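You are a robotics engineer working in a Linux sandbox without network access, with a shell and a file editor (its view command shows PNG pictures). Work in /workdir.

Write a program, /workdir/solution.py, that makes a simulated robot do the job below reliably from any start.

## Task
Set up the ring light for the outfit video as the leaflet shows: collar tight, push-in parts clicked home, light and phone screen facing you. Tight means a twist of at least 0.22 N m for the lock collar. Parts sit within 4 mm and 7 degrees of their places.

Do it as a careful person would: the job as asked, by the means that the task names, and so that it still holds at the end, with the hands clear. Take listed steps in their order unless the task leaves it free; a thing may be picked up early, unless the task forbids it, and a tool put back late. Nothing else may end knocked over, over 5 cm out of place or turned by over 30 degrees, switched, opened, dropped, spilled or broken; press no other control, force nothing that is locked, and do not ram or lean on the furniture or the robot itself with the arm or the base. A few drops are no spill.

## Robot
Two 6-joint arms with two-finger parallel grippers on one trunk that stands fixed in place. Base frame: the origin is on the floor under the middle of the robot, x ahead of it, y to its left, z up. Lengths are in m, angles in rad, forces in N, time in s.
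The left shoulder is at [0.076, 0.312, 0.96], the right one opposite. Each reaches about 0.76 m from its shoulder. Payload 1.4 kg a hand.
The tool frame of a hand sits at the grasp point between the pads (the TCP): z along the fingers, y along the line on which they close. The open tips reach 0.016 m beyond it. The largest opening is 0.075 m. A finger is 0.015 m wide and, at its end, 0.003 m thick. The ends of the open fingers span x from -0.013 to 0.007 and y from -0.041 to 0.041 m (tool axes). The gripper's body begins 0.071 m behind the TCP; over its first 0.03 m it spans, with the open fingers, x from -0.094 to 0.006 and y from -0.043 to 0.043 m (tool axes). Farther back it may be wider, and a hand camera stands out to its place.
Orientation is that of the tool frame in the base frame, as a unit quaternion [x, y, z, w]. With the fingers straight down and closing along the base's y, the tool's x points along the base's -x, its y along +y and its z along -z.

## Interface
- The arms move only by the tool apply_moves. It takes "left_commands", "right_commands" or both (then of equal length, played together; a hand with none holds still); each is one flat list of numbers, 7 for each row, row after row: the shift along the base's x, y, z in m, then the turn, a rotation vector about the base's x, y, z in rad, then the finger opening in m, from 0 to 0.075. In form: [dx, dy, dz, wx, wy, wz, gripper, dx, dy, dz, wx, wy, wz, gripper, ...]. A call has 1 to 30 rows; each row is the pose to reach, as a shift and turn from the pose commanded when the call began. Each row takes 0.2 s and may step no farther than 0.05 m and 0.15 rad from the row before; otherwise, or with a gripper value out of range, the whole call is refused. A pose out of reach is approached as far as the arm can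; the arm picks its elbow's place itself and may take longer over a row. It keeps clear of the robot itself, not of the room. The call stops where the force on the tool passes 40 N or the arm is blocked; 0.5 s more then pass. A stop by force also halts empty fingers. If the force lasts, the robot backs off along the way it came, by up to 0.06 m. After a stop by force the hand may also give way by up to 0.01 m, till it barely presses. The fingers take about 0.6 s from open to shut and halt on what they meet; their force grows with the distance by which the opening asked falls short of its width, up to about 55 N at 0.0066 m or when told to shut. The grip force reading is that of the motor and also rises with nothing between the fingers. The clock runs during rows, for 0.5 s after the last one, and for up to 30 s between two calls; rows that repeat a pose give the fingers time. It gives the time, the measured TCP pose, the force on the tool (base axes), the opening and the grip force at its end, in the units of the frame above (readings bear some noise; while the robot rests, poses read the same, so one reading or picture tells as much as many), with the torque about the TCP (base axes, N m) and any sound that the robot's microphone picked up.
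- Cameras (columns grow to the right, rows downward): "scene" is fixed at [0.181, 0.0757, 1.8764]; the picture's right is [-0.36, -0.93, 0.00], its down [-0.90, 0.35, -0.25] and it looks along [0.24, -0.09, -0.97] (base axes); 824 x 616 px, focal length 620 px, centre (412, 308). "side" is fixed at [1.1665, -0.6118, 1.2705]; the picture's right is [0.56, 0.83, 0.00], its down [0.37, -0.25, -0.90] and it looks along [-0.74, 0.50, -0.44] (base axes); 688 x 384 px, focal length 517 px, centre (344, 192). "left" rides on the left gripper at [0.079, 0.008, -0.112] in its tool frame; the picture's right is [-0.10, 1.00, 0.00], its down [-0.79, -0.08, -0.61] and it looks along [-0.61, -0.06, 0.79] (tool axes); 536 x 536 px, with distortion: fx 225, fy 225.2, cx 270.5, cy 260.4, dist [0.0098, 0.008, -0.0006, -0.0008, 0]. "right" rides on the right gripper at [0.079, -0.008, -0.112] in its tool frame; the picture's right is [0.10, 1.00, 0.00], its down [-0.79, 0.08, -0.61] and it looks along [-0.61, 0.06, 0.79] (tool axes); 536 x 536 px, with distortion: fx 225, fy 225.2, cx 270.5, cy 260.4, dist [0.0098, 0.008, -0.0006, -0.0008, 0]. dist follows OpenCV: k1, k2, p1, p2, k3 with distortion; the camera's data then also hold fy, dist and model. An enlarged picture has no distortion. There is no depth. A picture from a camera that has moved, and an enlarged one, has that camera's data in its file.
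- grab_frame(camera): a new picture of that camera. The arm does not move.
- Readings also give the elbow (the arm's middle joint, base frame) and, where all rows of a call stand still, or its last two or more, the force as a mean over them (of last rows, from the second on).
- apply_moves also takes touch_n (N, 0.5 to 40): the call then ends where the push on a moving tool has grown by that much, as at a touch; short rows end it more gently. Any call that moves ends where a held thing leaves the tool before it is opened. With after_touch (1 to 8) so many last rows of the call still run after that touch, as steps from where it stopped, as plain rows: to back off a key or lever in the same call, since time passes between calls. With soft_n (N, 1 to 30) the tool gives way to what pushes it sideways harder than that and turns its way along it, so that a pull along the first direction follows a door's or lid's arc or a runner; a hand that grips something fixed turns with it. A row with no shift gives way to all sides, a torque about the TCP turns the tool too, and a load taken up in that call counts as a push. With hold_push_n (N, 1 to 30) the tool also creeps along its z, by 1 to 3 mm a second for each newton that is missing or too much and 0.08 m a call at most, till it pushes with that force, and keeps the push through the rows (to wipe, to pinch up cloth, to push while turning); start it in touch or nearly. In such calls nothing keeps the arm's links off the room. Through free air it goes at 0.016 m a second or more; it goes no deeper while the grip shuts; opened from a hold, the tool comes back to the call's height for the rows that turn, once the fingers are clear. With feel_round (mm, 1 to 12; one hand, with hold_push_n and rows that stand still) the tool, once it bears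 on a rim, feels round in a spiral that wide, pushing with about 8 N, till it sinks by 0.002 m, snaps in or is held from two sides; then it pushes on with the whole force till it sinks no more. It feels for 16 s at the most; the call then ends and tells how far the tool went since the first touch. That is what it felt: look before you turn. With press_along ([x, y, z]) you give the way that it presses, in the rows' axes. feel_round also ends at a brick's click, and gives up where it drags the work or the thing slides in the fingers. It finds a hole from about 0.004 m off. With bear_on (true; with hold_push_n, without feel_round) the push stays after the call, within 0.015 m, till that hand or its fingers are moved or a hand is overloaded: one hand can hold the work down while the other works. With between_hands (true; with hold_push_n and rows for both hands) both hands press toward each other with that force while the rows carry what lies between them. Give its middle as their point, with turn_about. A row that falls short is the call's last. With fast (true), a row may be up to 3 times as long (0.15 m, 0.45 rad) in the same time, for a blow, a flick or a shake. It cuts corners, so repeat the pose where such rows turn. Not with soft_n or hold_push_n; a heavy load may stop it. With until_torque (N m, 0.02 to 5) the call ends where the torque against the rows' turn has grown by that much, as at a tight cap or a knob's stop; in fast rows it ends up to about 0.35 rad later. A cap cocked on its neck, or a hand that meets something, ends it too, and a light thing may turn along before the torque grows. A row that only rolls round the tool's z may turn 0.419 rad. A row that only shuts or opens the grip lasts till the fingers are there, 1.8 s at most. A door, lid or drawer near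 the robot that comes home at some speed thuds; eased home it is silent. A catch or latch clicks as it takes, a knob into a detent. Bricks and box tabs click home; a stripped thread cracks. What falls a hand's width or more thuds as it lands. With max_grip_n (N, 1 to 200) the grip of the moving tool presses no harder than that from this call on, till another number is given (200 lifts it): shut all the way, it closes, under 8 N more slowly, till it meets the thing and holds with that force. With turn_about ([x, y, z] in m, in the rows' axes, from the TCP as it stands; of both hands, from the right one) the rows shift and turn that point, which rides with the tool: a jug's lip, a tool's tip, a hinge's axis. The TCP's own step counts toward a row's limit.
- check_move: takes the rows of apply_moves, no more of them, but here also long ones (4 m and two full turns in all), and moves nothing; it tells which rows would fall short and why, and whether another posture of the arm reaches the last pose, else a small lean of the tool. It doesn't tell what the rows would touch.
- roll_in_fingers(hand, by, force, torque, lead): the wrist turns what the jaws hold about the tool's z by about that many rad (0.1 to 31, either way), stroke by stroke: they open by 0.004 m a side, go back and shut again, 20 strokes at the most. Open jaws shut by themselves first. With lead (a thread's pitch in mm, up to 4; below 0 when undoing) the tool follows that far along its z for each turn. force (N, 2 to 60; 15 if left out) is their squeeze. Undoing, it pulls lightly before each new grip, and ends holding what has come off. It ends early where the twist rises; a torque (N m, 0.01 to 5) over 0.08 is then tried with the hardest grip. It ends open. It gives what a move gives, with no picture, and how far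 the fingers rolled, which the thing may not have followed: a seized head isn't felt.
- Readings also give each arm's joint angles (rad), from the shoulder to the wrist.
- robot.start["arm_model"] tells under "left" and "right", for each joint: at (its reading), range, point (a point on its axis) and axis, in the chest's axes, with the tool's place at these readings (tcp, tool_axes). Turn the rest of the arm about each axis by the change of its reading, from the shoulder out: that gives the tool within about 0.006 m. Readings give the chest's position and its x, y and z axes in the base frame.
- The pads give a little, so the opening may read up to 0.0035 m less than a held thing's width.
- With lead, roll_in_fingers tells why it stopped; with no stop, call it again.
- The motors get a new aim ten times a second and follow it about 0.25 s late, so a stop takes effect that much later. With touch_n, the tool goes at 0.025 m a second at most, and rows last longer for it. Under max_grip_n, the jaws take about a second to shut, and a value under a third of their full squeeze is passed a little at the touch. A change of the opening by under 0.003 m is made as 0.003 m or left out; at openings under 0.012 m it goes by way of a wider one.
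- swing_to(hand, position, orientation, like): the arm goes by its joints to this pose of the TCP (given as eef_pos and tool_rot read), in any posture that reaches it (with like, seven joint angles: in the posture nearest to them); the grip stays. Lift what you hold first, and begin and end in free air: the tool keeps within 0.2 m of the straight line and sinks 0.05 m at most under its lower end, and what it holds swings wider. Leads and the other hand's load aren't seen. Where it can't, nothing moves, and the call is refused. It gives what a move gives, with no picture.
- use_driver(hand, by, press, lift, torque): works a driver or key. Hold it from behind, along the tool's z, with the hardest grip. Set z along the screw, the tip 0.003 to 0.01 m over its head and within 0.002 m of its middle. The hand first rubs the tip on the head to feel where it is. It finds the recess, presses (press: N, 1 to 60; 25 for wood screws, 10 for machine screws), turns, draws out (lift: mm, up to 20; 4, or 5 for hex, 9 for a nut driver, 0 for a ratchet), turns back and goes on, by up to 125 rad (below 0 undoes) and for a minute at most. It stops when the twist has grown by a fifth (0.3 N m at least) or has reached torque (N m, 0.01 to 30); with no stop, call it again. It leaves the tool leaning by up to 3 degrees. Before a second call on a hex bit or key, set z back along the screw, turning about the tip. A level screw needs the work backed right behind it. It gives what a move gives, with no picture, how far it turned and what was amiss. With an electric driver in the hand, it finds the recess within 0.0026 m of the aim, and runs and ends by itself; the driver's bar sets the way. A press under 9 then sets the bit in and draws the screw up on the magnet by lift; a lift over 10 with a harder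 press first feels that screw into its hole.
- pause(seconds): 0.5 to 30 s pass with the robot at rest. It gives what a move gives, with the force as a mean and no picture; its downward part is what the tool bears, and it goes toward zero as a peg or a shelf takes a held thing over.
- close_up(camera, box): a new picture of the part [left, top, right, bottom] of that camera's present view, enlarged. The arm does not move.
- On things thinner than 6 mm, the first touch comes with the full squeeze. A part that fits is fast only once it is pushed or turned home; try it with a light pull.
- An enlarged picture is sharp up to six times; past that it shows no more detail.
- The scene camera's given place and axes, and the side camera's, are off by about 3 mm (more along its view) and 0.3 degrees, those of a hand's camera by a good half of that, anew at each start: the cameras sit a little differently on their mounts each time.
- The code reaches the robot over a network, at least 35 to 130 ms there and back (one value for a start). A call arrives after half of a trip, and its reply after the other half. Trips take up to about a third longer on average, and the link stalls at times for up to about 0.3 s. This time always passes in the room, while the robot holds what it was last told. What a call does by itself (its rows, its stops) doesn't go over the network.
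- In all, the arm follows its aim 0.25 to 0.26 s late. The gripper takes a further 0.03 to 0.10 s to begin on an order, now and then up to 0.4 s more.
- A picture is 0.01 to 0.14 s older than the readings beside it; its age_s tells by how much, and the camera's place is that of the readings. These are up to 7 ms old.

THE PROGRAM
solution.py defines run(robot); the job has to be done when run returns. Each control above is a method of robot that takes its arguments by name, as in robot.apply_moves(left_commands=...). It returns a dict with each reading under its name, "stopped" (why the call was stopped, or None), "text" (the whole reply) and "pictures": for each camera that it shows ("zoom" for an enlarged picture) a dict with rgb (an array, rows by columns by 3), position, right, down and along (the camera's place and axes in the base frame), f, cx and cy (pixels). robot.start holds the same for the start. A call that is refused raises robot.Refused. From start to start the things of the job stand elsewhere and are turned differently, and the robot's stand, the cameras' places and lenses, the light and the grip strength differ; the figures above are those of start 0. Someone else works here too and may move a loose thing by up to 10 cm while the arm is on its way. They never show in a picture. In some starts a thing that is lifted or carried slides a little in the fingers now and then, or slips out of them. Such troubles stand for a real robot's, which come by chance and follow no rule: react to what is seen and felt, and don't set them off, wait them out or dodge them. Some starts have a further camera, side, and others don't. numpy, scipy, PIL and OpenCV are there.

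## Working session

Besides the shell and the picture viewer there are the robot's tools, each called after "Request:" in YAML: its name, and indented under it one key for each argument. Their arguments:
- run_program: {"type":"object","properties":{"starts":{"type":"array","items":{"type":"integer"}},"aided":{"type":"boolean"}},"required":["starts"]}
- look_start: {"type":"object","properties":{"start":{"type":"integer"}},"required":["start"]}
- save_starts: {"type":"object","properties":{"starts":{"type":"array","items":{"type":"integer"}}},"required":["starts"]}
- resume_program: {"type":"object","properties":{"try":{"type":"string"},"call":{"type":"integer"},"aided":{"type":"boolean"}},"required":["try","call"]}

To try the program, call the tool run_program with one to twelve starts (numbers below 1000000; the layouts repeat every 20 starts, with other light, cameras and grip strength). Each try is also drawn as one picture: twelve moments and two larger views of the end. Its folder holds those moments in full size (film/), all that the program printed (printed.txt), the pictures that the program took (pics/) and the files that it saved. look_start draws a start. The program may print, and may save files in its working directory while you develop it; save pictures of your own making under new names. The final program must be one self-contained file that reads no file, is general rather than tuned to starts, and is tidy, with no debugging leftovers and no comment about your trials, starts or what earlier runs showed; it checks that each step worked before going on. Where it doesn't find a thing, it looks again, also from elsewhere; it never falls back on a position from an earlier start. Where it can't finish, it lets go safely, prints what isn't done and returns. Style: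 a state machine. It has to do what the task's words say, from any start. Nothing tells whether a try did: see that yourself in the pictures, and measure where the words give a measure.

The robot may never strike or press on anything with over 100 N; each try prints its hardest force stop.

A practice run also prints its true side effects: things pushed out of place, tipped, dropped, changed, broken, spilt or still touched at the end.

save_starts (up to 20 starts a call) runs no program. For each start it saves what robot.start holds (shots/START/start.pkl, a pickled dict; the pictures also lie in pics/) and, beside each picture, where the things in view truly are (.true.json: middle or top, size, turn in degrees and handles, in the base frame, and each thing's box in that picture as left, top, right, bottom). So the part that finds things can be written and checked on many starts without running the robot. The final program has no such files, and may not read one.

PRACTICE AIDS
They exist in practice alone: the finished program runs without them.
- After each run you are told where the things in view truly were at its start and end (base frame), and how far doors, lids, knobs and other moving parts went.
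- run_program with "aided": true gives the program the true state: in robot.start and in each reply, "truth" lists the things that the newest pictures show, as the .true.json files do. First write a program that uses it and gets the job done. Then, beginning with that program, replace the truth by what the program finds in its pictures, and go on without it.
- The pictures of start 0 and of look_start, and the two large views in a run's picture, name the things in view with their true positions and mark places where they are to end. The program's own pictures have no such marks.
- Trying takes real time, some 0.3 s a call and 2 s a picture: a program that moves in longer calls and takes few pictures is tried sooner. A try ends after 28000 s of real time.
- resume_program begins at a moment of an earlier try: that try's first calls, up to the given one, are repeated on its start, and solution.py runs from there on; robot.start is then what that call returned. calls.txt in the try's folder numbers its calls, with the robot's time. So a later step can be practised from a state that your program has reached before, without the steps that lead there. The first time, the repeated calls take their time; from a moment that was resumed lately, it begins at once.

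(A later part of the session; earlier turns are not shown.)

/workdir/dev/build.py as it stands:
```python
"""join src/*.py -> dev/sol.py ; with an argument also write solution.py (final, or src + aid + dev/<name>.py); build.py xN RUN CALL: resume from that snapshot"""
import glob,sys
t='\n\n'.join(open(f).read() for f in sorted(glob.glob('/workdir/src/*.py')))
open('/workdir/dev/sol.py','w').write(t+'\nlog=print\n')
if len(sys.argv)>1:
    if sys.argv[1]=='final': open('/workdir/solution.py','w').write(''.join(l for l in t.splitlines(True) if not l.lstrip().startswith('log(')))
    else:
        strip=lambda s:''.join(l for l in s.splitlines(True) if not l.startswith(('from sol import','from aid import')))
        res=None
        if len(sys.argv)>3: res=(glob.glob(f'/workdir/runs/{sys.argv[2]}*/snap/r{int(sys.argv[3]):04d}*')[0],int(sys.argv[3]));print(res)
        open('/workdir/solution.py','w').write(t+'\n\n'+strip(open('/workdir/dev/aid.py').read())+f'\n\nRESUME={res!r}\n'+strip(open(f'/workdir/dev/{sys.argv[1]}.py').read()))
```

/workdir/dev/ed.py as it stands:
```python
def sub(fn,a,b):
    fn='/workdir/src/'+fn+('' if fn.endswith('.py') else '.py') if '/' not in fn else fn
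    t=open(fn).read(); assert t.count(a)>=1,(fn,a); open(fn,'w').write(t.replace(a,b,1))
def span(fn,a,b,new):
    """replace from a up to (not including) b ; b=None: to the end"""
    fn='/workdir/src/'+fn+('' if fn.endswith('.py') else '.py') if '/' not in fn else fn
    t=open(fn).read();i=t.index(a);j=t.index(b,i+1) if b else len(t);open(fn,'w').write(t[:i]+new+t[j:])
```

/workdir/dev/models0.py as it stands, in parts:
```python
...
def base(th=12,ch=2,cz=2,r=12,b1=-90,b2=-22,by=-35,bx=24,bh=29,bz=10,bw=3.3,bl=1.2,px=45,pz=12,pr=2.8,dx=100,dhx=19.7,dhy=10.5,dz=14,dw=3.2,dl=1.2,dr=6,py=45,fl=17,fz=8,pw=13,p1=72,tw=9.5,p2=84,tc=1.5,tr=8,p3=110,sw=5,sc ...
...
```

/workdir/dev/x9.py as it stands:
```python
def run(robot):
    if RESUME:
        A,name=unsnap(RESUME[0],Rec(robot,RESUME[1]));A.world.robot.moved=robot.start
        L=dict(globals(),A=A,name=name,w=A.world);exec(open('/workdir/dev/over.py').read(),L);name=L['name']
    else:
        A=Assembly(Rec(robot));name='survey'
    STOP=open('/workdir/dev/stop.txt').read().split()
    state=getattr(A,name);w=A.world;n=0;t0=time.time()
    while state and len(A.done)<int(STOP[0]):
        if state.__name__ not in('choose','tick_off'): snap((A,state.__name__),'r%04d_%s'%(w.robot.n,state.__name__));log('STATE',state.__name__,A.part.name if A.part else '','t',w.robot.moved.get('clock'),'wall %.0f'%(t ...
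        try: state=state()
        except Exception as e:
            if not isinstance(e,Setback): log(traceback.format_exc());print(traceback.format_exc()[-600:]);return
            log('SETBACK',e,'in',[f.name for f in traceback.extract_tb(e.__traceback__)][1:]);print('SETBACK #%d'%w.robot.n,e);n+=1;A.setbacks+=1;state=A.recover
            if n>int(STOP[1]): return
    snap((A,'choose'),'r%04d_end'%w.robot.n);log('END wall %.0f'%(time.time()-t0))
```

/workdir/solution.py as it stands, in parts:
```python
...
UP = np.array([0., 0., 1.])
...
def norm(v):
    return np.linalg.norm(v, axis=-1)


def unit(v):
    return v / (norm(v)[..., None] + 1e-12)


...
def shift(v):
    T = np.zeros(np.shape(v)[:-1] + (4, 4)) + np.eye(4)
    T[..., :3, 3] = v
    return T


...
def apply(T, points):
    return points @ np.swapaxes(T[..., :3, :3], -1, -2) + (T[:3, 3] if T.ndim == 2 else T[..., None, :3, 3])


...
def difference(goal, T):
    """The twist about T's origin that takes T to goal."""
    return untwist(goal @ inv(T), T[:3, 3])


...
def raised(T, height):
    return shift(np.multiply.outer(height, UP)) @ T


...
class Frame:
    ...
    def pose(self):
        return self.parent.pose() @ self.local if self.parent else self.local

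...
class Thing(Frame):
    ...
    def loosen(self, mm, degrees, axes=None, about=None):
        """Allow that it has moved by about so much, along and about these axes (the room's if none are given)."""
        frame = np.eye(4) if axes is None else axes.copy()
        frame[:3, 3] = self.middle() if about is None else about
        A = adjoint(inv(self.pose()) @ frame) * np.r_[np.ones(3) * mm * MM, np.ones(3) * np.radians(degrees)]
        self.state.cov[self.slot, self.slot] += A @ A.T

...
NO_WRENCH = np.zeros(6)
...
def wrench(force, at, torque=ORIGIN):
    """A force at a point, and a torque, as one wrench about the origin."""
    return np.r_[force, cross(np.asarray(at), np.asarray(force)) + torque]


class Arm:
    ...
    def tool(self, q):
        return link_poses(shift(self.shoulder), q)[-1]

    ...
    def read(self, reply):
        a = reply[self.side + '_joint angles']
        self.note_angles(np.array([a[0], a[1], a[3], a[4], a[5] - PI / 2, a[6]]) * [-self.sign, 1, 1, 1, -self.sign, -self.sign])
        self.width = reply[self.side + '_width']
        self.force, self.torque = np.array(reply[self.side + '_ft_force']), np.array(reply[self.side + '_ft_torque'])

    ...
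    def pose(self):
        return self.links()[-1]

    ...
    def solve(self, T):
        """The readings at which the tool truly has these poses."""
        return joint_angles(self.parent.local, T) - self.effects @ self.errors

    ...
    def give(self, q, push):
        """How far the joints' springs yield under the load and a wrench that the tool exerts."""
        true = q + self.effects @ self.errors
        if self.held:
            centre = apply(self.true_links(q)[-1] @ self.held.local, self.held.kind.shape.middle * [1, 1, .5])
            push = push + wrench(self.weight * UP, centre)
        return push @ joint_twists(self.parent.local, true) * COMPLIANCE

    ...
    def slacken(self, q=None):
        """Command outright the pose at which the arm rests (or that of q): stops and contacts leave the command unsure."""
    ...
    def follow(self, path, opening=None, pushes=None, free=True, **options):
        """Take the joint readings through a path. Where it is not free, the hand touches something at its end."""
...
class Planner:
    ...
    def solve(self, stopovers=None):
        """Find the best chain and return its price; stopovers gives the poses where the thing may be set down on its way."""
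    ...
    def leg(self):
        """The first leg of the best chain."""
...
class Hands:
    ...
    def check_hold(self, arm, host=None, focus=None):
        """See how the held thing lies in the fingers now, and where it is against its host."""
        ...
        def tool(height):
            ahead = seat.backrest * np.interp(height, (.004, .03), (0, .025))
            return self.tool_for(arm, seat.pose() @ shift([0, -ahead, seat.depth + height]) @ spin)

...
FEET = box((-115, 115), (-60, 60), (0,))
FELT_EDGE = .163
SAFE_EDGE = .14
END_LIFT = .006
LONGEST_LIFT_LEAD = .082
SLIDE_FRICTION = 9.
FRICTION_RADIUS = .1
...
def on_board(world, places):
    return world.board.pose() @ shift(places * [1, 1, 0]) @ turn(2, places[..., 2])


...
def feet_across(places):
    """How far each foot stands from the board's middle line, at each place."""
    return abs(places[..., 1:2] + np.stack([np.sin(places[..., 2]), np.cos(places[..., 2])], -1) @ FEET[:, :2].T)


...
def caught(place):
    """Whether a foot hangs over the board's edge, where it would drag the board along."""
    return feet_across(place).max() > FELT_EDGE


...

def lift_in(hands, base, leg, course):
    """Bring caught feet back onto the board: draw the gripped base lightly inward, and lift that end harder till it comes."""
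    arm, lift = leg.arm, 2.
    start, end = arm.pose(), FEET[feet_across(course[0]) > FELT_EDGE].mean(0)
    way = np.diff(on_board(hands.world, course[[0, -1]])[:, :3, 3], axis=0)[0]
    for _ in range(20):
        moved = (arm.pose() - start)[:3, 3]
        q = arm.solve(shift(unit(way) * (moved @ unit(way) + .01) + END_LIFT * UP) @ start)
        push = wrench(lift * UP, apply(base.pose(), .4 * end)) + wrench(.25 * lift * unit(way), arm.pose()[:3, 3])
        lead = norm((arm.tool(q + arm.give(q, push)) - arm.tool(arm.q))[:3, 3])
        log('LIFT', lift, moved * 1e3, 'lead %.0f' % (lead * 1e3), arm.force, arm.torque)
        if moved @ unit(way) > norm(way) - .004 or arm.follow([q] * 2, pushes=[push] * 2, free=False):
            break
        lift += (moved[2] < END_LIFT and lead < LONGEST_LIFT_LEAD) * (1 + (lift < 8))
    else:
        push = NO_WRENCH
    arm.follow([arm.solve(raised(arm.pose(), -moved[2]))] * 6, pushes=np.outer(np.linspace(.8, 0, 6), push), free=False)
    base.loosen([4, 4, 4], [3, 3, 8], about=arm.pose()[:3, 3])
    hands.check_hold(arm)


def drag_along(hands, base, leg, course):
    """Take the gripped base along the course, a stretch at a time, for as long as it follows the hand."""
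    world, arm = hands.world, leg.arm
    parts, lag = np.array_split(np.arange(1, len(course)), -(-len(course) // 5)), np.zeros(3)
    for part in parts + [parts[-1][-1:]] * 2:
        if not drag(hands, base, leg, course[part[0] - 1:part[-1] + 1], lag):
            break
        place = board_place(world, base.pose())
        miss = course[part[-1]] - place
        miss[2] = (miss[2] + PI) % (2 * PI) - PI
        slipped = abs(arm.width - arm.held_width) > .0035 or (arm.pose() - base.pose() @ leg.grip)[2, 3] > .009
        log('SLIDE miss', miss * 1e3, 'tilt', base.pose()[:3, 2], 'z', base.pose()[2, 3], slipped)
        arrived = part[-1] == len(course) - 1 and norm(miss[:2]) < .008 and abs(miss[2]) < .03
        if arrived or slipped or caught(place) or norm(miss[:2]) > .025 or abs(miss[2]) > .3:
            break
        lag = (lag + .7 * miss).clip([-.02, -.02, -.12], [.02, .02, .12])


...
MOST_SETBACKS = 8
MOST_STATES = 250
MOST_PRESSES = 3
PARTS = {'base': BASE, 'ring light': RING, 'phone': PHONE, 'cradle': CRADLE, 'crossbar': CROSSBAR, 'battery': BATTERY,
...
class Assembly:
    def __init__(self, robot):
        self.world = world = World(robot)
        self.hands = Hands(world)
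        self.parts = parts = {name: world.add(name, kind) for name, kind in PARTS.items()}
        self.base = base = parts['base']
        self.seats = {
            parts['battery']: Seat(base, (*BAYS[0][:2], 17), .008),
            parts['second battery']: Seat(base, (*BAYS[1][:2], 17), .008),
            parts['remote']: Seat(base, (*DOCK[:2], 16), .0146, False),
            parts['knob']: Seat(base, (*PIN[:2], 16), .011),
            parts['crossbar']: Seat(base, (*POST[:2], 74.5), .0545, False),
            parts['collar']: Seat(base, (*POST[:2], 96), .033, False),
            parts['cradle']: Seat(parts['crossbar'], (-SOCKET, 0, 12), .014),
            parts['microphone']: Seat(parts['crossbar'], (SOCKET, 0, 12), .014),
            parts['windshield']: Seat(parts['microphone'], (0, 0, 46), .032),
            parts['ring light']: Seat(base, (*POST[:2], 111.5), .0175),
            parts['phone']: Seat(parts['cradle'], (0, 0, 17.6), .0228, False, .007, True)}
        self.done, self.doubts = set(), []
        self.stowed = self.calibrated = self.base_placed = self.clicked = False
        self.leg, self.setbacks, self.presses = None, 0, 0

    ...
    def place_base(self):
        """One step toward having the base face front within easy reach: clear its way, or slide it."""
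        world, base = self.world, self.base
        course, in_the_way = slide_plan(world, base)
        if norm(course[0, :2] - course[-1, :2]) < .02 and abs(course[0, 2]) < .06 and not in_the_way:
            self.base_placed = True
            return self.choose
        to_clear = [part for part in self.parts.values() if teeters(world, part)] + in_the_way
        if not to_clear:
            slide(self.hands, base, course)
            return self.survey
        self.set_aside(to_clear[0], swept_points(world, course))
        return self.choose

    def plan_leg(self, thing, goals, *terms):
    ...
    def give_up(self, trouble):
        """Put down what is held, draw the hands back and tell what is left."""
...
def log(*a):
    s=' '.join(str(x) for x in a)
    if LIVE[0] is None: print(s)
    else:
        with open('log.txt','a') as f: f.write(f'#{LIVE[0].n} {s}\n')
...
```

```bash
cd /workdir; ls runs/042_start29 runs/042_start57; grep -v "^#[0-9]*   \(left\|right\|scene\) " runs/042_start29/log.txt | sed -n 1,140p | cut -c1-200
```

```text
runs/042_start29:
calls.txt
film
film.png
fit
log.txt
moves.pkl
pics
printed.txt
raw.txt
snap
solution.py

runs/042_start57:
calls.txt
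film
film.png
fit
log.txt
moves.pkl
pics
printed.txt
raw.txt
snap
solution.py
#0 STATE survey battery t 0.0 wall 0
#1   move left 13 travel park at [ 237.  465. 1116.] short [ 0.8 -0.3 -1. ] 0.5deg F [ 2. -1. -1.] w75.0
#2   move right 10 travel park at [ 238. -464. 1117.] short [-0.5 -0.6 -1.6] 0.8deg F [ 1. -0.  1.] w75.0
#6     spot base [556.  60. 738.] 0.86
#7       guises 0.52/0.61/0.31/3 0.54/0.69/0.39/0 0.53/0.71/0.41/0 0.53/0.73/0.43/0 0.52/0.40/-0.03/180 0.52/0.40/-0.03/180 0.47/0.30/-0.00/0
#10     spot crossbar [370. 258. 738.] 0.63
#11       guises 0.51/0.65/0.34/167 0.39/0.58/0.34/8 0.51/0.66/0.34/167 0.54/0.62/0.46/9 0.51/0.64/0.32/166 0.51/0.64/0.33/166 0.39/0.59/0.42/13
#11     spot battery [ 472. -195.  738.] 0.89
#12       guises 0.42/0.44/0.10/86 0.49/0.69/0.23/179 0.48/0.63/0.53/10 0.48/0.74/0.71/1 0.49/0.71/0.24/179 0.49/0.71/0.24/179 0.48/0.75/0.73/1
#12     spot second battery [ 361. -402.  738.] 0.86
#13       guises 0.34/0.38/0.10/11 0.49/0.52/0.12/89 0.49/0.59/0.19/173 0.48/0.71/0.81/1 0.49/0.63/0.23/179 0.49/0.63/0.23/179 0.48/0.71/0.81/1
#13     spot remote [ 355. -342.  738.] 0.76
#14       guises 0.49/0.67/0.39/1 0.49/0.67/0.39/1 0.45/0.69/0.51/1 0.45/0.69/0.51/1 0.49/0.78/0.24/180 0.38/0.58/0.17/180 0.49/0.67/0.39/1
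#14     spot collar [ 586. -147.  738.] 0.84
#15       guises 0.46/0.16/-0.19/93 0.44/0.17/-0.18/92 0.53/0.52/0.18/179 0.53/0.52/0.28/1 0.53/0.54/0.20/179
#15     spot knob [ 487. -336.  738.] 0.83
#16       guises 0.50/0.31/-0.05/108 0.50/0.39/0.05/110 0.51/0.50/0.13/173 0.52/0.70/0.44/0 0.51/0.51/0.14/173
#16     spot windshield [ 622. -498.  738.] 0.87
#17       guises 0.48/0.26/-0.04/10 0.46/0.38/0.03/90 0.48/0.71/0.36/91 0.48/0.71/0.36/91 0.48/0.28/-0.12/90
#17     spot microphone [ 571. -381.  738.] 0.75
#18       guises 0.48/0.37/0.02/87 0.48/0.37/0.02/87 0.51/0.56/0.22/90 0.51/0.56/0.23/90 0.49/0.23/-0.11/89
#19   move left 22 travel calibrate at [460. 111. 946.] short [ 1.  -0.1  3.2] 0.9deg F [-2.  2.  1.] w75.0
#21   move left 17 travel calibrate at [490.  12. 927.] short [-1.5  0.5 -1.6] 0.4deg F [-2.  3. -0.] w75.0
#23   move left 13 travel calibrate at [484.  71. 895.] short [ 0.7  0.3 -0.8] 0.1deg F [ 0. -1. -0.] w75.0
#25   move left 20 travel park at [ 244.  460. 1117.] short [-0.4  0.7 -0.5] 0.5deg F [ 1.  1. -2.] w75.0
#26   move right 21 travel calibrate at [484.  -2. 976.] short [1.8 2.1 3. ] 1.2deg F [-3. -2. -0.] w75.0
#28   move right 13 travel calibrate at [457. 100. 906.] short [-2.2 -1.6 -0.9] 0.2deg F [ 0. -2. -0.] w75.0
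#30   move right 22 travel calibrate at [546.  -7. 890.] short [ 1.4 -0.8  2.9] 0.4deg F [-7. -1. -1.] w75.0
#32   move right 25 travel park at [ 247. -470. 1130.] short [-0.3  1.4 -5.3] 0.7deg F [ 3. -1.  3.] w75.0
#33 STATE place_base battery t 62.4 wall 80
#34   move left 13 travel visit at [344. 264. 853.] short [ 0.4 -0.6  1.8] 1.1deg F [1. 1. 2.] w75.0
#35       guises 0.33/0.61/0.34/1 0.33/0.63/0.36/1 0.45/0.69/0.44/1 0.45/0.69/0.44/1 0.38/0.35/-0.05/178 0.38/0.34/-0.06/179 0.33/0.63/0.37/1
#35 PLAN crossbar 1/4:l1>0 w 0.032 cpu0.9
#36   move left 15 travel grip at [371. 264. 808.] short [ 0.9 -0.9  0.5] 0.4deg F [-3.  1.  0.] w49.9
#38   move left 5 line grip at [371. 264. 775.] short [-0.3 -0.2 -0.6] 0.2deg F [ 0. -0.  2.] w49.9
#40   move left 5 line grip at [369. 265. 752.] short [ 2.  -0.5  0.5] 0.5deg F [-0.  0.  0.] w49.9
#40   settle [ 2.04 -0.61  0.64 -2.43 -8.62  0.5 ] [0 0 0 1 0 0] [ 0.    0.    0.   -8.71  0.    0.  ]
#41   move left 2 settle grip at [372. 263. 752.] short [-0.7  0.8  0.6] 0.2deg F [0. 0. 1.] w49.9
#41   settle [-0.69  0.75  1.38  0.7   2.81  2.57] [0 0 0 0 1 1] [ 0.    0.    0.    0.   -5.09 -8.82]
#42   move left 2 settle grip at [372. 264. 753.] short [-0.6 -0.1 -0.9] 0.4deg F [ 1. -0. -0.] w49.9
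#42   settle [ -1.12  -0.15   0.32 -10.31   7.9   -2.51] [0 0 0 1 1 1] [ 0.    0.   -0.    4.94  3.37  2.98]
#43   move left 2 settle grip at [372. 263. 752.] short [-0.5  1.1  0.4] 0.5deg F [ 1.  0. -0.] w49.9
#45   move left 6 line take at [372. 264. 787.] short [0.1 0.2 0.4] 0.1deg F [-0. -0. -3.] w31.6
#48   move left 53 travel set_down at [353. 263. 787.] short [-0.1 -0.  -1.7] 0.6deg F [0. 0. 1.] w31.6
#50   move left 6 line set_down at [354. 264. 757.] short [-0.6 -0.7 -0.2] 0.3deg F [ 1.  0. -1.] w31.6
#51   move left 7 line set_down at [354. 263. 751.] short [-0.1  0.  -6. ] 0.4deg F [ 0.  0. 10.] w31.6
#54   move left 8 line let_go at [355. 263. 807.] short [ 0.1 -0.4  0.2] 0.2deg F [-1. -1. -2.] w49.6
#56 STATE place_base battery t 104.2 wall 132
#57   move left 20 travel grip at [521. 107. 820.] short [0.6 0.  1.3] 0.1deg F [-4.  2.  1.] w46.5
#59   move left 5 line grip at [542. 104. 797.] short [2.9 0.5 0.9] 0.6deg F [-2.  0.  2.] w46.5
#61   move left 5 line grip at [560. 106. 782.] short [-0.2  0.4 -0.9] 0.3deg F [-6.  1.  3.] w46.5
#61   settle [-0.17  0.14 -0.55 -2.64 -4.59 -4.29] [0 0 0 0 0 1] [0.   0.   0.   0.   0.   2.16]
#63   move left 2 raise_end slide at [560. 107. 784.] short [-0.7 -0.4  3.7] 0.2deg F [-0. -1. -6.] w30.7 push [0. 0. 3.]
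#63 RAISE 3.0 [ 0.6   0.08  2.31 -0.87 -3.29  0.84] [ 0.08 -0.64 -0.02]
#64   move left 2 raise_end slide at [561. 106. 784.] short [-0.9  0.2  3.4] 0.3deg F [-2.  1. -8.] w30.7 push [0. 0. 4.]
#64 RAISE 4.5 [ 0.88 -0.29  2.51 -1.65 -4.95  0.43] [ 0.03 -0.5  -0.03]
#65   move left 2 raise_end slide at [562. 106. 786.] short [-1.8  0.7  1.8] 0.5deg F [ -0.   0. -11.] w30.7 push [0. 0. 6.]
#65 RAISE 6.0 [ 1.86 -0.75  4.13 -3.36 -8.6   0.41] [ 0.21 -0.43  0.04]
#66   move left 2 raise_end slide at [562. 106. 786.] short [-2.   0.2  1.8] 0.5deg F [ -1.   0. -12.] w30.7 push [0. 0. 8.]
#66 RAISE 7.5 [ 1.94 -0.55  4.13 -3.36 -8.6   0.82] [ 0.37 -0.29  0.03]
#67 SAYS ['stopped in row 2 (left hand): the arm was blocked; the commanded pose is now the measured one']
#68   move left 2 raise_end slide at [559. 107. 781.] short [ 0.4 -0.2  6.2] 0.1deg F [0. 0. 1.] w30.7 push [0. 0. 9.]
#68 RAISE 9.0 [-0.39  0.21 -0.27  0.81  1.64  0.05] [-0.08 -0.24 -0.09]
#69   move left 5 drag slide at [536. 110. 787.] short [-13.9  -1.3  -1.8] 3.3deg F [  8.   0. -12.] w30.7 push [-3. -0.  9.]
#70 SLIDE miss [  2.88 -16.11 -22.54] tilt [ 0.   -0.01  1.  ] z 0.7355349191907015 False
#73   move left 8 line let_go at [500. 111. 824.] short [-1.4  0.1  0.3] 0.2deg F [ 2.  0. -1.] w48.7
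#75   move left 21 travel park at [ 242.  459. 1121.] short [ 2.3  0.9 -3.7] 0.6deg F [ 0. -1. -1.] w48.7
#77 STATE survey battery t 133.9 wall 170
#90 STATE place_base battery t 133.9 wall 192
#91   move left 20 travel grip at [501. 112. 817.] short [-1.3  0.4  2.9] 0.8deg F [ 0. -1.  2.] w48.7
#93   move left 4 line grip at [517. 111. 795.] short [ 3.2 -2.2  2.4] 0.7deg F [-3.  0.  0.] w48.7
#95   move left 5 line grip at [534. 111. 781.] short [ 0.4  0.3 -0.5] 0.4deg F [-7.  2.  4.] w48.7
#95   settle [ 0.4   0.14 -0.32  2.48  4.39  3.52] [0 0 0 0 0 0] [0. 0. 0. 0. 0. 0.]
#97   move left 2 raise_end slide at [535. 111. 783.] short [-0.7 -0.   3.9] 0.2deg F [ 1. -0. -7.] w30.7 push [0. 0. 3.]
#97 RAISE 3.0 [ 0.66 -0.05  1.87 -0.15 -3.1   0.9 ] [ 0.17 -0.25  0.05]
#98   move left 2 raise_end slide at [535. 111. 784.] short [-0.9  0.2  3.5] 0.3deg F [  0.   0. -10.] w30.7 push [0. 0. 4.]
#98 RAISE 4.5 [ 0.81 -0.19  2.29 -1.62 -3.94  2.17] [ 0.21 -0.03  0.09]
#99   move left 2 raise_end slide at [536. 111. 785.] short [-1.4 -0.2  2.5] 0.4deg F [  3.  -2. -12.] w30.7 push [0. 0. 6.]
#99 RAISE 6.0 [ 1.29  0.12  3.2  -2.44 -5.64  3.17] [0.4  0.   0.15]
#100   move left 2 raise_end slide at [536. 111. 785.] short [-1.9  0.6  1.9] 0.5deg F [ -0.   0. -12.] w30.7 push [0. 0. 8.]
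#100 RAISE 7.5 [ 1.89 -0.3   3.81 -2.21 -7.38  1.52] [ 0.34 -0.09  0.07]
#101   move left 2 raise_end slide at [537. 111. 786.] short [-2.2  0.8  0.9] 0.6deg F [ -3.   1. -13.] w30.7 push [0. 0. 9.]
#101 RAISE 9.0 [ 2.21 -0.53  4.77 -4.16 -9.22  2.78] [ 0.38 -0.1   0.06]
#102 SAYS ['stopped in row 2 (left hand): the arm was blocked; the commanded pose is now the measured one']
#103   move left 2 raise_end slide at [534. 111. 781.] short [0.6 0.3 6.2] 0.2deg F [-0. -1.  1.] w30.7 push [ 0.  0. 10.]
#103 RAISE 10.5 [-0.45  0.01 -0.15 -1.82  3.44  0.31] [-0.05  0.    0.04]
#104   move left 4 drag slide at [511. 108. 786.] short [-8.1  4.3 -3. ] 2.9deg F [  5.  -2. -13.] w30.7 push [-3. -0. 10.]
#105 SLIDE miss [ -1.96  -9.82 -30.58] tilt [-0.01 -0.01  1.  ] z 0.7342061645098941 False
#108   move left 8 line let_go at [471. 109. 824.] short [-0.6 -0.6 -0.3] 0.2deg F [ 3. -1. -1.] w48.7
#110   move left 20 travel park at [ 242.  457. 1116.] short [0.8 0.7 0.8] 0.3deg F [ 0. -1. -4.] w48.7
#112 STATE survey battery t 167.8 wall 231
#125 STATE place_base battery t 167.8 wall 245
#126   move right 17 travel visit at [ 488. -178.  825.] short [-1.8  1.2  2.6] 1.1deg F [-3. -2.  2.] w75.0
#127       guises 0.48/0.64/0.24/176 0.50/0.71/0.73/1 0.50/0.71/0.73/1 0.49/0.72/0.75/1 0.48/0.66/0.22/178 0.48/0.66/0.22/178 0.49/0.72/0.75/1
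#127 PLAN battery 0/1:r1>0 w 0.05 cpu0.1
#128   move right 8 travel grip at [ 461. -192.  812.] short [ 0.1  1.1 -1.3] 0.4deg F [ 0. -0.  1.] w67.9
#130   move right 5 line grip at [ 461. -193.  778.] short [-1.2 -1.1 -0.6] 0.1deg F [ 1. -1.  2.] w67.9
#132   move right 5 line grip at [ 458. -194.  755.] short [0.9 0.4 0.6] 0.1deg F [-1.  1.  2.] w67.9
#132   settle [ 1.    0.21  0.64 -1.44  1.04  1.79] [0 0 0 0 0 1] [ 0.    0.    0.    0.    0.   -2.53]
#134   move right 6 line take at [ 459. -192.  786.] short [-0.2 -0.3  5.3] 0.1deg F [ 0.  0. -3.] w49.3
#136   move right 7 travel set_down at [ 407. -284.  791.] short [ 0.5 -1.9 -2.2] 0.5deg F [ 4.  1. -2.] w49.3
#138   move right 6 line set_down at [ 406. -288.  761.] short [ 0.9  1.5 -0.7] 0.5deg F [-0.  2.  0.] w49.3
#139   move right 7 line set_down at [ 407. -287.  756.] short [ 0.4 -0.5 -7. ] 0.1deg F [ 0. -1.  6.] w49.3
#142   move right 8 line let_go at [ 406. -288.  811.] short [0.2 0.7 1.2] 0.2deg F [ 1.  1. -2.] w67.3
#145 STATE place_base battery t 198.4 wall 277
#146   move right 9 travel visit at [ 580. -134.  818.] short [2.4 1.  1.8] 0.8deg F [-4. -2.  0.] w67.3
#147       guises 0.37/0.31/-0.04/94 0.44/0.72/0.31/180 0.44/0.71/0.40/0 0.44/0.72/0.41/0 0.44/0.71/0.31/180
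#147 PLAN collar 2/5:r18>18 w 0.038 cpu1.4
#148   move right 6 travel grip at [ 555. -141.  804.] short [-2.3 -1.3 -2.2] 0.5deg F [-5. -2. -0.] w56.1
#150   move right 5 line grip at [ 560. -140.  772.] short [ 1.4 -1.9 -1.2] 0.2deg F [-0. -0.  2.] w56.1
#152   move right 5 line grip at [ 569. -141.  749.] short [-0.8 -0.8  0.7] 0.1deg F [-4. -1.  1.] w56.1
#152   settle [-0.38 -1.49  0.92  0.06  1.34 -0.25] [0 0 0 0 1 1] [ 0.    0.    0.    0.    6.08 -3.83]
#153   move right 2 settle grip at [ 571. -143.  750.] short [-1.9  0.5 -1.3] 0.3deg F [2. 2. 0.] w56.1
#153   settle [-2.57  0.01 -0.42  5.32  6.32 -5.57] [0 0 0 1 1 1] [ 0.   -0.   -0.   10.17 -3.34  7.27]
#154   move right 2 settle grip at [ 569. -144.  749.] short [0.3 0.7 1. ] 0.1deg F [ 1. -0. -1.] w56.1
#154   settle [ 0.13  0.83  0.83  4.81 -4.55  0.25] [0 0 0 0 1 1] [ 0.    0.    0.    0.   -3.61  2.7 ]
#156   move right 6 line take at [ 566. -145.  779.] short [2.5 0.6 5.5] 0.5deg F [ 0. -0. -2.] w36.6
#158   move right 9 travel set_down at [ 486. -264.  791.] short [-1.2  0.4 -4.9] 0.2deg F [ 4.  1. -1.] w36.6
#160   move right 7 line set_down at [ 484. -264.  757.] short [ 0.4 -0.8  0.5] 0.2deg F [-0.  0.  1.] w36.6
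#161   move right 6 line set_down at [ 484. -264.  750.] short [ 0.7  1.2 -4. ] 0.1deg F [-1.  0.  4.] w36.6
#164   move right 8 line let_go at [ 467. -265.  801.] short [-0.8 -0.8  1.5] 0.2deg F [ 3.  0. -1.] w54.6
#168 STATE place_base battery t 227.4 wall 317
#169   move right 18 travel grip at [508.  67. 813.] short [ 1.4  1.9 -0.4] 0.4deg F [-8. -4.  0.] w47.4
#171   move right 5 line grip at [508.  96. 795.] short [-2.4  0.1 -1.6] 0.3deg F [-5. -4.  0.] w47.4
#173   move right 6 line grip at [502. 112. 778.] short [2.3 1.  1.2] 0.4deg F [-2. -2.  1.] w47.4
#173   settle [ 2.57  1.04  1.58  2.24 -7.29 -0.24] [0 0 0 1 1 1] [  0.    -0.    -0.   -14.     2.79   3.34]
#174   move right 2 settle grip at [507. 115. 781.] short [-2.5 -0.2 -2.2] 0.5deg F [ 4.  2. -0.] w47.4
#174   settle [-1.89 -1.07 -1.7  -7.25 10.33  1.91] [0 0 0 1 0 0] [ 0.   0.   0.  12.1  0.   0. ]
#175   move right 2 settle grip at [504. 115. 780.] short [ 1.1 -2.2 -0.3] 0.2deg F [-3. -2.  0.] w47.4
#175   settle [ 0.67 -1.4  -0.97 -2.59  2.41  0.42] [0 0 0 0 1 1] [0.   0.   0.   0.   9.58 5.45]
#176   move right 2 settle grip at [505. 114. 780.] short [ 0.3 -0.1 -0.5] 0.2deg F [-2. -2.  1.] w47.4
#178   move right 6 drag slide at [467.  74. 778.] short [-3.4 -2.2  1.5] 0.8deg F [9. 8. 1.] w30.7 push [-6. -6.  0.]
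#179 SLIDE miss [  4.76  -2.95 -17.26] tilt [0.02 0.   1.  ] z 0.7276891662534029 False
#180   move right 6 drag slide at [469.  50. 781.] short [-1.5 -1.7 -2.3] 0.8deg F [ 1.  3. -1.] w31.3 push [ 5. -0.  0.]
#181 SLIDE miss [ -0.18  -3.86 -79.17] tilt [-0.01  0.    1.  ] z 0.7296342843737907 False
#182   move right 6 drag slide at [488.  43. 778.] short [14.9 -9.2 -0.2] 5.1deg F [-2.  2.  1.] w33.2 push [ 4. -2.  0.]
#183 SLIDE miss [  -1.35    6.14 -184.22] tilt [-0.01  0.01  1.  ] z 0.7292056015593764 False
#184   move right 6 drag slide at [513.  30. 776.] short [ 23.1 -16.5   2. ] 6.9deg F [-8.  1.  5.] w34.4 push [ 3. -3.  0.]
#185 SLIDE miss [  -0.35   12.25 -239.2 ] tilt [-0.    0.01  1.  ] z 0.7280224559146038 True
#188   move right 8 line let_go at [483.   4. 811.] short [0.6 0.2 3.2] 0.3deg F [ 4.  3. -2.] w52.7
```

```bash
cd /workdir; sed -n 1,100p runs/042_start57/log.txt | grep -v "^#[0-9]*   \(left\|right\|scene\) " | cut -c1-200; sed -n 72,125p runs/043_start69/log.txt | cut -c1-220 | head -24; grep -n "LIFT" runs/043_start77/log.txt | head -22
```

```text
#0 STATE survey battery t 0.0 wall 0
#1   move left 12 travel park at [ 237.  463. 1116.] short [ 0.6  1.7 -0.6] 0.5deg F [ 0. -1. -3.] w75.0
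#2   move right 13 travel park at [ 187. -476. 1110.] short [-0.4 -0.9 -2.3] 0.9deg F [ 2. -2.  3.] w75.0
#6     spot base [496. -48. 738.] 0.83
#7       guises 0.54/0.64/0.34/1 0.54/0.64/0.34/1 0.54/0.69/0.39/1 0.54/0.70/0.39/1 0.52/0.22/-0.10/179 0.52/0.21/-0.10/179 0.46/0.30/-0.00/1
#10     spot crossbar [433. 213. 738.] 0.62
#11       guises 0.53/0.68/0.28/171 0.53/0.68/0.28/171 0.41/0.60/0.36/8 0.56/0.64/0.39/6 0.53/0.66/0.26/171 0.53/0.67/0.27/171 0.41/0.60/0.35/8
#11     spot battery [ 451. -210.  738.] 0.90
#12       guises 0.45/0.58/0.24/96 0.45/0.58/0.24/96 0.49/0.66/0.57/12 0.49/0.66/0.58/12 0.51/0.48/0.06/171 0.51/0.48/0.05/171 0.50/0.67/0.60/12
#12     spot second battery [ 580. -519.  738.] 0.83
#13       guises 0.50/0.42/0.04/94 0.48/0.48/0.05/160 0.50/0.57/0.14/170 0.48/0.67/0.55/16 0.50/0.58/0.15/170 0.50/0.58/0.14/170 0.48/0.69/0.57/16
#13     spot remote [ 682. -402.  738.] 0.85
#14       guises 0.49/0.68/0.41/1 0.49/0.68/0.41/1 0.47/0.69/0.52/1 0.47/0.70/0.52/1 0.49/0.77/0.24/180 0.39/0.58/0.18/180 0.49/0.68/0.40/1
#14     spot collar [ 367. -327.  738.] 0.62
#15       guises 0.39/0.18/-0.16/85 0.42/0.19/-0.11/86 0.43/0.23/-0.11/10 0.41/0.31/-0.04/93 0.41/0.15/-0.20/83
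#15     spot collar [ 730. -270.  738.] 0.53
#16       guises 0.35/0.21/-0.14/90 0.32/0.22/-0.11/90 0.32/0.24/-0.10/90 0.34/0.72/0.45/24 0.34/0.74/0.38/155
#16     spot knob [ 367. -327.  738.] 0.65
#17       guises 0.45/0.29/-0.06/91 0.45/0.30/-0.04/91 0.46/0.60/0.27/174 0.46/0.76/0.53/0 0.46/0.53/0.17/174
#17     spot windshield [ 457. -429.  738.] 0.87
#18       guises 0.47/0.41/0.05/78 0.48/0.42/0.06/93 0.44/0.49/0.17/86 0.49/0.71/0.44/89 0.48/0.43/0.06/93
#18     spot microphone [ 718. -336.  738.] 0.62
#19       guises 0.42/0.27/-0.08/92 0.49/0.30/-0.05/87 0.37/0.34/-0.01/93 0.50/0.61/0.26/92 0.46/0.24/-0.12/87
#20   move left 19 travel calibrate at [411.  24. 950.] short [-1.  -1.9 -0.1] 0.8deg F [-3.  3.  0.] w75.0
#22   move left 16 travel calibrate at [414. -80. 926.] short [-0.7  1.1 -0.5] 0.3deg F [-2.  5. -1.] w75.0
#24   move left 25 travel calibrate at [493.  -1. 904.] short [ 1.8 -0.2  1.9] 0.6deg F [-8.  3. -1.] w75.0
#27   move left 38 travel park at [ 240.  453. 1119.] short [ 0.5  0.8 -2.5] 1.0deg F [2. 0. 1.] w75.0
#28   move right 21 travel calibrate at [442. -69. 993.] short [2.9 1.3 4. ] 1.3deg F [-4. -3. -2.] w75.0
#30   move right 14 travel calibrate at [426.   0. 928.] short [-2.3 -0.1 -1.8] 0.4deg F [-1. -1.  1.] w75.0
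#32   move right 29 travel calibrate at [488. -73. 913.] short [ 0.9 -1.   0.5] 0.3deg F [ 1.  1. -0.] w75.0
#35   move right 31 travel park at [ 180. -480. 1120.] short [-1.  -0.5 -2.6] 1.2deg F [ 1. -2.  2.] w75.0
#36 STATE place_base battery t 71.0 wall 88
#37   move right 22 travel grip at [456. -99. 816.] short [0.9 1.5 2.5] 1.1deg F [ 0. -1.  1.] w47.1
#39   move right 4 line grip at [480. -93. 797.] short [ 0.  -0.8  0.6] 0.4deg F [-0. -0.  1.] w47.1
#41   move right 5 line grip at [495. -97. 780.] short [1.8 1.3 2.5] 0.6deg F [-3. -1.  1.] w47.1
#41   settle [ 1.74  1.57  2.73  7.47 -7.45  0.7 ] [0 0 0 1 0 0] [  0.    0.    0.  -13.9   0.    0. ]
#42   move right 2 settle grip at [499. -94. 784.] short [-1.7 -1.1 -2.1] 0.4deg F [ 1.  0. -1.] w47.1
#42   settle [-2.33 -0.9  -1.11 -3.68  9.62  1.76] [0 0 0 1 0 1] [ 0.    0.   -0.   11.32  0.    2.33]
#43   move right 2 settle grip at [498. -95. 783.] short [-0.8 -0.3 -0.5] 0.2deg F [ 0.  0. -0.] w47.1
#43   settle [-1.16 -0.19 -0.25 -0.26  3.79  1.84] [0 0 0 1 0 1] [ 0.   -0.    0.    4.58  0.    2.44]
#45   move right 2 raise_end slide at [498. -94. 785.] short [-0.8 -0.5  3.9] 0.2deg F [ 2.  1. -7.] w30.9 push [0. 0. 3.]
#45 RAISE 3.0 [ 0.78  0.5   2.11  2.12 -2.62 -0.56] [ 0.03 -0.18 -0.07]
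#46   move right 2 raise_end slide at [498. -93. 785.] short [-0.7 -0.8  4. ] 0.2deg F [ 2.  1. -9.] w30.9 push [0. 0. 4.]
#46 RAISE 4.5 [ 0.66  0.81  2.04  3.4  -1.86  0.77] [-0.19 -0.09 -0.16]
#47   move right 2 raise_end slide at [499. -95. 785.] short [-0.8  0.5  4.2] 0.3deg F [ 0.  1. -9.] w30.9 push [0. 0. 6.]
#47 RAISE 6.0 [ 0.82 -0.44  1.85  2.63 -0.69 -3.4 ] [-0.15 -0.15 -0.25]
#48   move right 2 raise_end slide at [498. -94. 785.] short [-0.2 -0.4  3.3] 0.3deg F [  4.   2. -13.] w30.9 push [0. 0. 8.]
#48 RAISE 7.5 [ 0.39 -0.09  2.73  3.29  0.22 -3.64] [-0.11 -0.17 -0.16]
#49   move right 2 raise_end slide at [497. -94. 785.] short [ 1.5 -1.   3.4] 0.5deg F [  1.   1. -11.] w30.9 push [0. 0. 9.]
#49 RAISE 9.0 [-1.    0.02  2.66  2.72  6.87 -3.8 ] [-0.15 -0.14 -0.08]
#50   move right 2 raise_end slide at [497. -95. 786.] short [0.6 0.7 2.8] 0.6deg F [  3.   2. -12.] w30.9 push [ 0.  0. 10.]
#50 RAISE 10.5 [-0.62 -0.81  3.25  4.66  8.   -4.7 ] [-0.22 -0.14 -0.14]
#51   move right 2 raise_end slide at [498. -94. 788.] short [ 0.2 -0.6  0.5] 0.7deg F [  4.   3. -14.] w30.9 push [ 0.  0. 12.]
#51 RAISE 12.0 [-0.07  0.25  5.51  9.85  4.55 -4.26] [-0.29 -0.05 -0.06]
#52   move right 2 raise_end slide at [498. -92. 791.] short [ 0.4 -3.1 -1.7] 0.8deg F [  2.   1. -14.] w30.9 push [ 0.  0. 14.]
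#52 RAISE 13.5 [ 0.16  1.83  7.76 13.61  1.06 -0.99] [-0.35 -0.02  0.03]
#53 SAYS ['stopped in row 5 (right hand): the arm was blocked; the commanded pose is now the measured one']
#54   move right 5 drag slide at [532. -97. 785.] short [ 4.4  3.1 -0.1] 1.8deg F [ 0. -0. -1.] w30.6 push [ 3.  0. 13.]
#56 SAYS ['heard: thud']
#58   move right 8 line let_go at [ 496. -100.  825.] short [-1.5  0.3  0.4] 0.2deg F [ 4.  3. -2.] w48.6
#60   move right 22 travel park at [ 176. -481. 1115.] short [ 3.1 -1.6 -1.1] 0.5deg F [ 2. -0.  2.] w48.6
#62 STATE survey battery t 105.2 wall 131
#55 STATE place_base battery t 96.3 wall 125
#56   move left 20 travel grip at [514. 109. 823.] short [-1.2  3.7 -1.9] 0.3deg F [-1.  0.  1.] w46.4
#57   left base ok  q0.71 s0 n591 moved [-0.1 -0.1 -1.4] 0.1deg err [-2.6  2.5  2.6] cpu0.1
#58   move left 5 line grip at [530. 112. 795.] short [ 4.  -3.   2.5] 0.7deg F [-4.  1.  2.] w46.4
#59   left base ok  q0.71 s0 n559 moved [ 0.   0.6 -0.7] 0.2deg err [-2.5  2.6  2.6] cpu0.1
#60   move left 5 line grip at [549. 110. 780.] short [-0.5  0.6  0.2] 0.3deg F [-4.  1.  2.] w46.4
#60   settle [-0.27  0.45  0.63  3.52 -1.85 -2.44] [0 0 0 0 0 1] [0.  0.  0.  0.  0.  6.3]
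#61 LIFT 2.0 [0. 0. 0.] lead 20 [-1.5 -0.3 -0.6] [ 0.09 -0.13  0.05]
#62   move left 2 lift_in slide at [549. 111. 782.] short [-7.8  2.6  4.8] 1.0deg F [ 7. -2. -7.] w30.8 push [-0. -0.  2.]
#62 LIFT 4.0 [-1.52 -0.5   0.93] lead 34 [ 6.9 -2.5 -7.3] [ 0.17 -0.04  0.01]
#63   move left 2 lift_in slide at [547. 112. 783.] short [-8.3 -0.3  3.9] 1.5deg F [  8.  -3. -10.] w30.8 push [-1. -0.  4.]
#63 LIFT 6.0 [-3.13  0.2   2.15] lead 50 [  7.9  -2.8 -10.4] [ 0.21 -0.05  0.03]
#64   move left 2 lift_in slide at [548. 112. 784.] short [-10.6  -0.4   3.1] 2.0deg F [  8.  -3. -12.] w30.8 push [-1. -0.  6.]
#64 LIFT 8.0 [-2.56  0.3   2.84] lead 67 [  8.1  -3.3 -12.2] [ 0.37 -0.02  0.05]
#65   move left 2 lift_in slide at [548. 112. 785.] short [-10.5  -0.5   2.2] 2.1deg F [  6.   1. -13.] w30.6 push [-2. -0.  8.]
#65 LIFT 9.0 [-2.09  0.43  3.81] lead 75 [  6.1   0.7 -12.9] [ 0.24 -0.06 -0.09]
#66   move left 2 lift_in slide at [548. 112. 785.] short [-10.   -0.5   2.2] 2.1deg F [  4.  -0. -14.] w30.6 push [-2. -0.  9.]
#66 LIFT 10.0 [-2.09  0.43  3.81] lead 84 [  4.4  -0.2 -14.2] [ 0.33 -0.1  -0.03]
#67   move left 2 lift_in slide at [549. 112. 786.] short [-10.6  -0.2   0.9] 2.3deg F [  8.  -1. -16.] w30.6 push [-2. -0. 10.]
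#67 LIFT 10.0 [-1.43  0.11  5.13] lead 83 [  7.6  -1.2 -16.3] [ 0.35 -0.05 -0.07]
#68   move left 2 lift_in slide at [548. 112. 785.] short [-9.3 -0.5  2.2] 2.1deg F [  7.  -1. -13.] w30.6 push [-2. -0. 10.]
#68 LIFT 10.0 [-2.08  0.43  3.84] lead 84 [  6.8  -1.  -13.2] [ 0.41  0.06 -0.09]
#69   move left 2 lift_in slide at [549. 112. 786.] short [-10.3  -0.3   1.2] 2.3deg F [  6.  -1. -16.] w30.6 push [-2. -0. 10.]
#69 LIFT 10.0 [-1.77  0.28  4.79] lead 83 [  5.7  -0.6 -15.8] [ 0.35 -0.05 -0.08]
93:#66 LIFT 2.0 [0. 0. 0.] lead 28 [-0.2 -0.3  0. ] [-0.02  0.01 -0.02]
95:#67 LIFT 4.0 [ 1.61 -1.35  0.78] lead 44 [-4.5 -1.7 -2.1] [ 0.   -0.04 -0.07]
97:#68 LIFT 6.0 [ 2.61 -0.78  1.66] lead 61 [-9.1 -3.5 -1.1] [ 0.28 -0.09  0.  ]
99:#69 LIFT 8.0 [ 3.27 -1.1   2.27] lead 77 [-7.6 -2.4 -2.9] [-0.11 -0.06 -0.01]
101:#70 LIFT 9.0 [ 4.48 -0.99  2.14] lead 86 [-9.3 -4.6 -4.9] [-0.02 -0.09 -0.02]
103:#71 LIFT 9.0 [ 5.51 -1.62  3.38] lead 85 [-3.5  0.8 -8.3] [-0.35  0.06 -0.16]
105:#72 LIFT 9.0 [ 4.74 -1.77  2.25] lead 86 [-8.7 -1.8 -4.7] [-0.08 -0.06 -0.12]
107:#73 LIFT 9.0 [ 5.4  -1.41  2.83] lead 85 [-8.3 -2.  -4.7] [-0.1  -0.03 -0.13]
109:#74 LIFT 9.0 [ 5.21 -1.51  2.73] lead 86 [-8.6 -2.7 -5.8] [-0.13 -0.09 -0.05]
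111:#75 LIFT 9.0 [ 5.21 -1.51  2.73] lead 86 [-8.4 -3.2 -5.4] [-0.1  -0.01 -0.11]
113:#76 LIFT 9.0 [ 5.08 -1.21  2.68] lead 85 [-9.  -2.5 -5.5] [-0.1  -0.03 -0.11]
115:#77 LIFT 9.0 [ 4.7  -1.42  2.47] lead 86 [-8.4 -1.8 -4.3] [-0.09 -0.03 -0.12]
117:#78 LIFT 9.0 [ 4.7  -1.42  2.47] lead 86 [-8.1 -1.8 -5.3] [-0.09 -0.01 -0.05]
119:#79 LIFT 9.0 [ 5.36 -1.05  3.06] lead 85 [-6.4 -2.2 -5.6] [-0.06 -0.04 -0.05]
121:#80 LIFT 9.0 [ 5.36 -1.05  3.06] lead 85 [-8.3 -3.4 -5.1] [-0.07 -0.01 -0.12]
123:#81 LIFT 9.0 [ 5.36 -1.05  3.06] lead 85 [-8.5 -2.3 -5.6] [-0.09 -0.04 -0.09]
125:#82 LIFT 9.0 [ 5.36 -1.05  3.06] lead 85 [-8.1 -2.1 -5.2] [-0.08 -0.04 -0.06]
127:#83 LIFT 9.0 [ 4.98 -1.27  2.85] lead 85 [-8.5 -3.3 -5.5] [-0.14 -0.06 -0.13]
129:#84 LIFT 9.0 [ 4.98 -1.27  2.85] lead 85 [-7.8 -2.2 -4.9] [-0.01 -0.04 -0.06]
131:#85 LIFT 9.0 [ 5.3  -1.08  3.14] lead 85 [-7.1 -1.5 -4.6] [ 0.02 -0.04 -0.06]
164:#117 LIFT 2.0 [0. 0. 0.] lead 28 [-1.3 -0.1 -0.1] [-0.05 -0.07 -0.1 ]
166:#118 LIFT 4.0 [ 1.29 -1.16  0.32] lead 45 [-6.9 -1.6  1.4] [ 0.2  -0.06 -0.14]
```

```bash
cd /workdir/dev; cat > /tmp/e.py <<'EOF'
from ed import *
span('i_slide','def lift_in(','def drag_along(','''def lift_in(hands, base, leg, course):
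    """Bring caught feet back onto the board: lift that end of the gripped base, harder till it rises, then draw it inward."""
    arm = leg.arm
    start, end = arm.pose(), FEET[feet_across(course[0]) > FELT_EDGE].mean(0)
    way = np.diff(on_board(hands.world, course[[0, -1]])[:, :3, 3], axis=0)[0]
    upward = wrench(UP, apply(base.pose(), .4 * end))
    lead = difference(arm.tool(arm.q + arm.give(arm.q, upward) - arm.give(arm.q, NO_WRENCH)), arm.tool(arm.q))

    def heave(lift, shares):
        path = arm.solve(shift(np.outer(shares, way)) @ raised(start, END_LIFT))
        led = min(lift, LONGEST_LIFT_LEAD / norm(lead[:3]))
        pushes = [led * upward + wrench(3 * share * unit(way), start[:3, 3]) for share in shares]
        arm.follow(path, pushes=pushes, free=False, hold_push_n=lift, press_along=[0, 0, 1])
        log('LIFT', lift, led, (arm.pose() - start)[:3, 3] * 1e3, way * 1e3, arm.force, arm.torque)

    for lift in END_LIFTS:
        heave(lift, np.zeros(10))
        if (arm.pose() - start)[2, 3] > END_LIFT:
            break
    heave(lift, np.r_[np.zeros(10), np.linspace(0, 1, 10), 1, 1])
    arm.slacken(arm.solve(raised(arm.pose(), (start - arm.pose())[2, 3])))
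    base.loosen([4, 4, 4], [3, 3, 8], about=arm.pose()[:3, 3])
    hands.check_hold(arm)


''')
sub('i_slide','END_LIFT = .006\nLONGEST_LIFT_LEAD = .082','END_LIFT = .006\nEND_LIFTS = (8., 10., 12., 14.)\nLONGEST_LIFT_LEAD = .07')
sub('k_job','MOST_STATES = 250\n','MOST_STATES = 180\nMOST_SLIDES = 14\n')
sub('k_job',"self.leg, self.setbacks, self.presses = None, 0, 0","self.leg, self.setbacks, self.presses, self.slides = None, 0, 0, 0")
sub('k_job',"""        if not to_clear:
            slide(self.hands, base, course)
""","""        if not to_clear:
            self.slides += 3 if caught(course[0]) else 1
            if self.slides > MOST_SLIDES:
                return self.give_up('the base will not come to its place')
            slide(self.hands, base, course)
""")
EOF
cat ed.py; ./py /tmp/e.py; python - <<'EOF'
s=open('/workdir/dev/x9.py').read()
s=s.replace("    while state and len(A.done)<int(STOP[0]):","    A.__dict__.setdefault('slides',0);n0=w.robot.n\n    while state and len(A.done)<int(STOP[0]) and w.robot.n-n0<int(STOP[2]) and time.time()-t0<3600:")
open('/workdir/dev/x9.py','w').write(s)
EOF
echo "1 2 30" > stop.txt; python build.py x9 043_start69 55; grep -c "def slide" ../solution.py; cd ..; for r in runs/04[0]*; do echo $r $(grep -c "drag slide\|grip at" $r/log.txt) $(grep -c "STATE" $r/log.txt) $(ls $r/snap | grep -c "place_base"); done
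```

```text
def sub(fn,a,b):
    fn='/workdir/src/'+fn+('' if fn.endswith('.py') else '.py') if '/' not in fn else fn
    t=open(fn).read(); assert t.count(a)>=1,(fn,a); open(fn,'w').write(t.replace(a,b,1))
def span(fn,a,b,new):
    """replace from a up to (not including) b ; b=None: to the end"""
    fn='/workdir/src/'+fn+('' if fn.endswith('.py') else '.py') if '/' not in fn else fn
    t=open(fn).read();i=t.index(a);j=t.index(b,i+1) if b else len(t);open(fn,'w').write(t[:i]+new+t[j:])
('/workdir/runs/043_start69/snap/r0055_place_base.pkl', 55)
4
runs/040_start41 98 57 6
runs/040_start44 81 52 3
runs/040_start45 78 44 5
runs/040_start56 92 49 5
runs/040_start57 67 40 9
runs/040_start58 73 52 5
runs/040_start59 95 52 6
runs/040_start62 127 66 8
```

Request:
resume_program:
  try: "043_start69"
  call: 55
  aided: true

```text
start 69: the program ran to its end; ended at 133 s after 31 calls; force stops 0; side effects: none; picture: runs/044_start69/film.png
truly, at the start (base frame, m): light stand base middle [0.55, 0.063, 0.792], turned 1.0 degrees; shutter remote middle [0.342, -0.333, 0.755], turned -171.0 degrees; crossbar middle [0.365, 0.265, 0.75], turned -90.0 degrees; phone middle [0.467, 0.34, 0.8], turned -90.0 degrees; battery pack middle [0.465, -0.191, 0.742], turned 19.0 degrees; battery pack middle [0.354, -0.396, 0.742], turned 166.0 degrees; dimmer knob middle [0.478, -0.332, 0.738], turned 91.0 degrees; lock collar middle [0.579, -0.144, 0.737], turned 128.0 degrees; ring light middle [0.587, 0.296, 0.82], turned -90.0 degrees; phone cradle middle [0.468, 0.21, 0.768], turned -90.0 degrees; microphone middle [0.561, -0.382, 0.74], turned 177.0 degrees; microphone windshield middle [0.615, -0.492, 0.738], turned 157.0 degrees; beige felt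 board middle [0.489, -0.005, 0.731], turned -90.0 degrees; floral shorts middle [0.459, 0.569, 0.754], its own corners (two of the hem, then the upper outer ends) [[0.449, 0.523, 0.721], [0.578, 0.532, 0.721], [0.578, 0.636, 0.725], [0.429, 0.662, 0.722]], the middle of its top edge [0.535, 0.589, 0.721], 18% lying open
truly, at the end (base frame, m): light stand base middle [0.513, 0.068, 0.793], turned 3.0 degrees; shutter remote middle [0.341, -0.332, 0.755], turned -171.0 degrees; crossbar middle [0.341, 0.282, 0.747], turned 76.0 degrees; phone middle [0.465, 0.34, 0.8], turned -90.0 degrees; battery pack middle [0.464, -0.191, 0.742], turned 19.0 degrees; battery pack middle [0.354, -0.396, 0.742], turned 167.0 degrees; dimmer knob middle [0.477, -0.331, 0.738], turned 92.0 degrees; lock collar middle [0.578, -0.144, 0.737], turned 128.0 degrees; ring light middle [0.586, 0.296, 0.82], turned -90.0 degrees; phone cradle middle [0.467, 0.21, 0.768], turned -90.0 degrees; microphone middle [0.561, -0.382, 0.74], turned 177.0 degrees; microphone windshield middle [0.615, -0.492, 0.738], turned 157.0 degrees; floral shorts middle [0.459, 0.569, 0.754], its own corners (two of the hem, then the upper outer ends) [[0.449, 0.523, 0.721], [0.578, 0.532, 0.721], [0.578, 0.636, 0.725], [0.429, 0.662, 0.722]], the middle of its top edge [0.535, 0.589, 0.721], 18% lying open
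```

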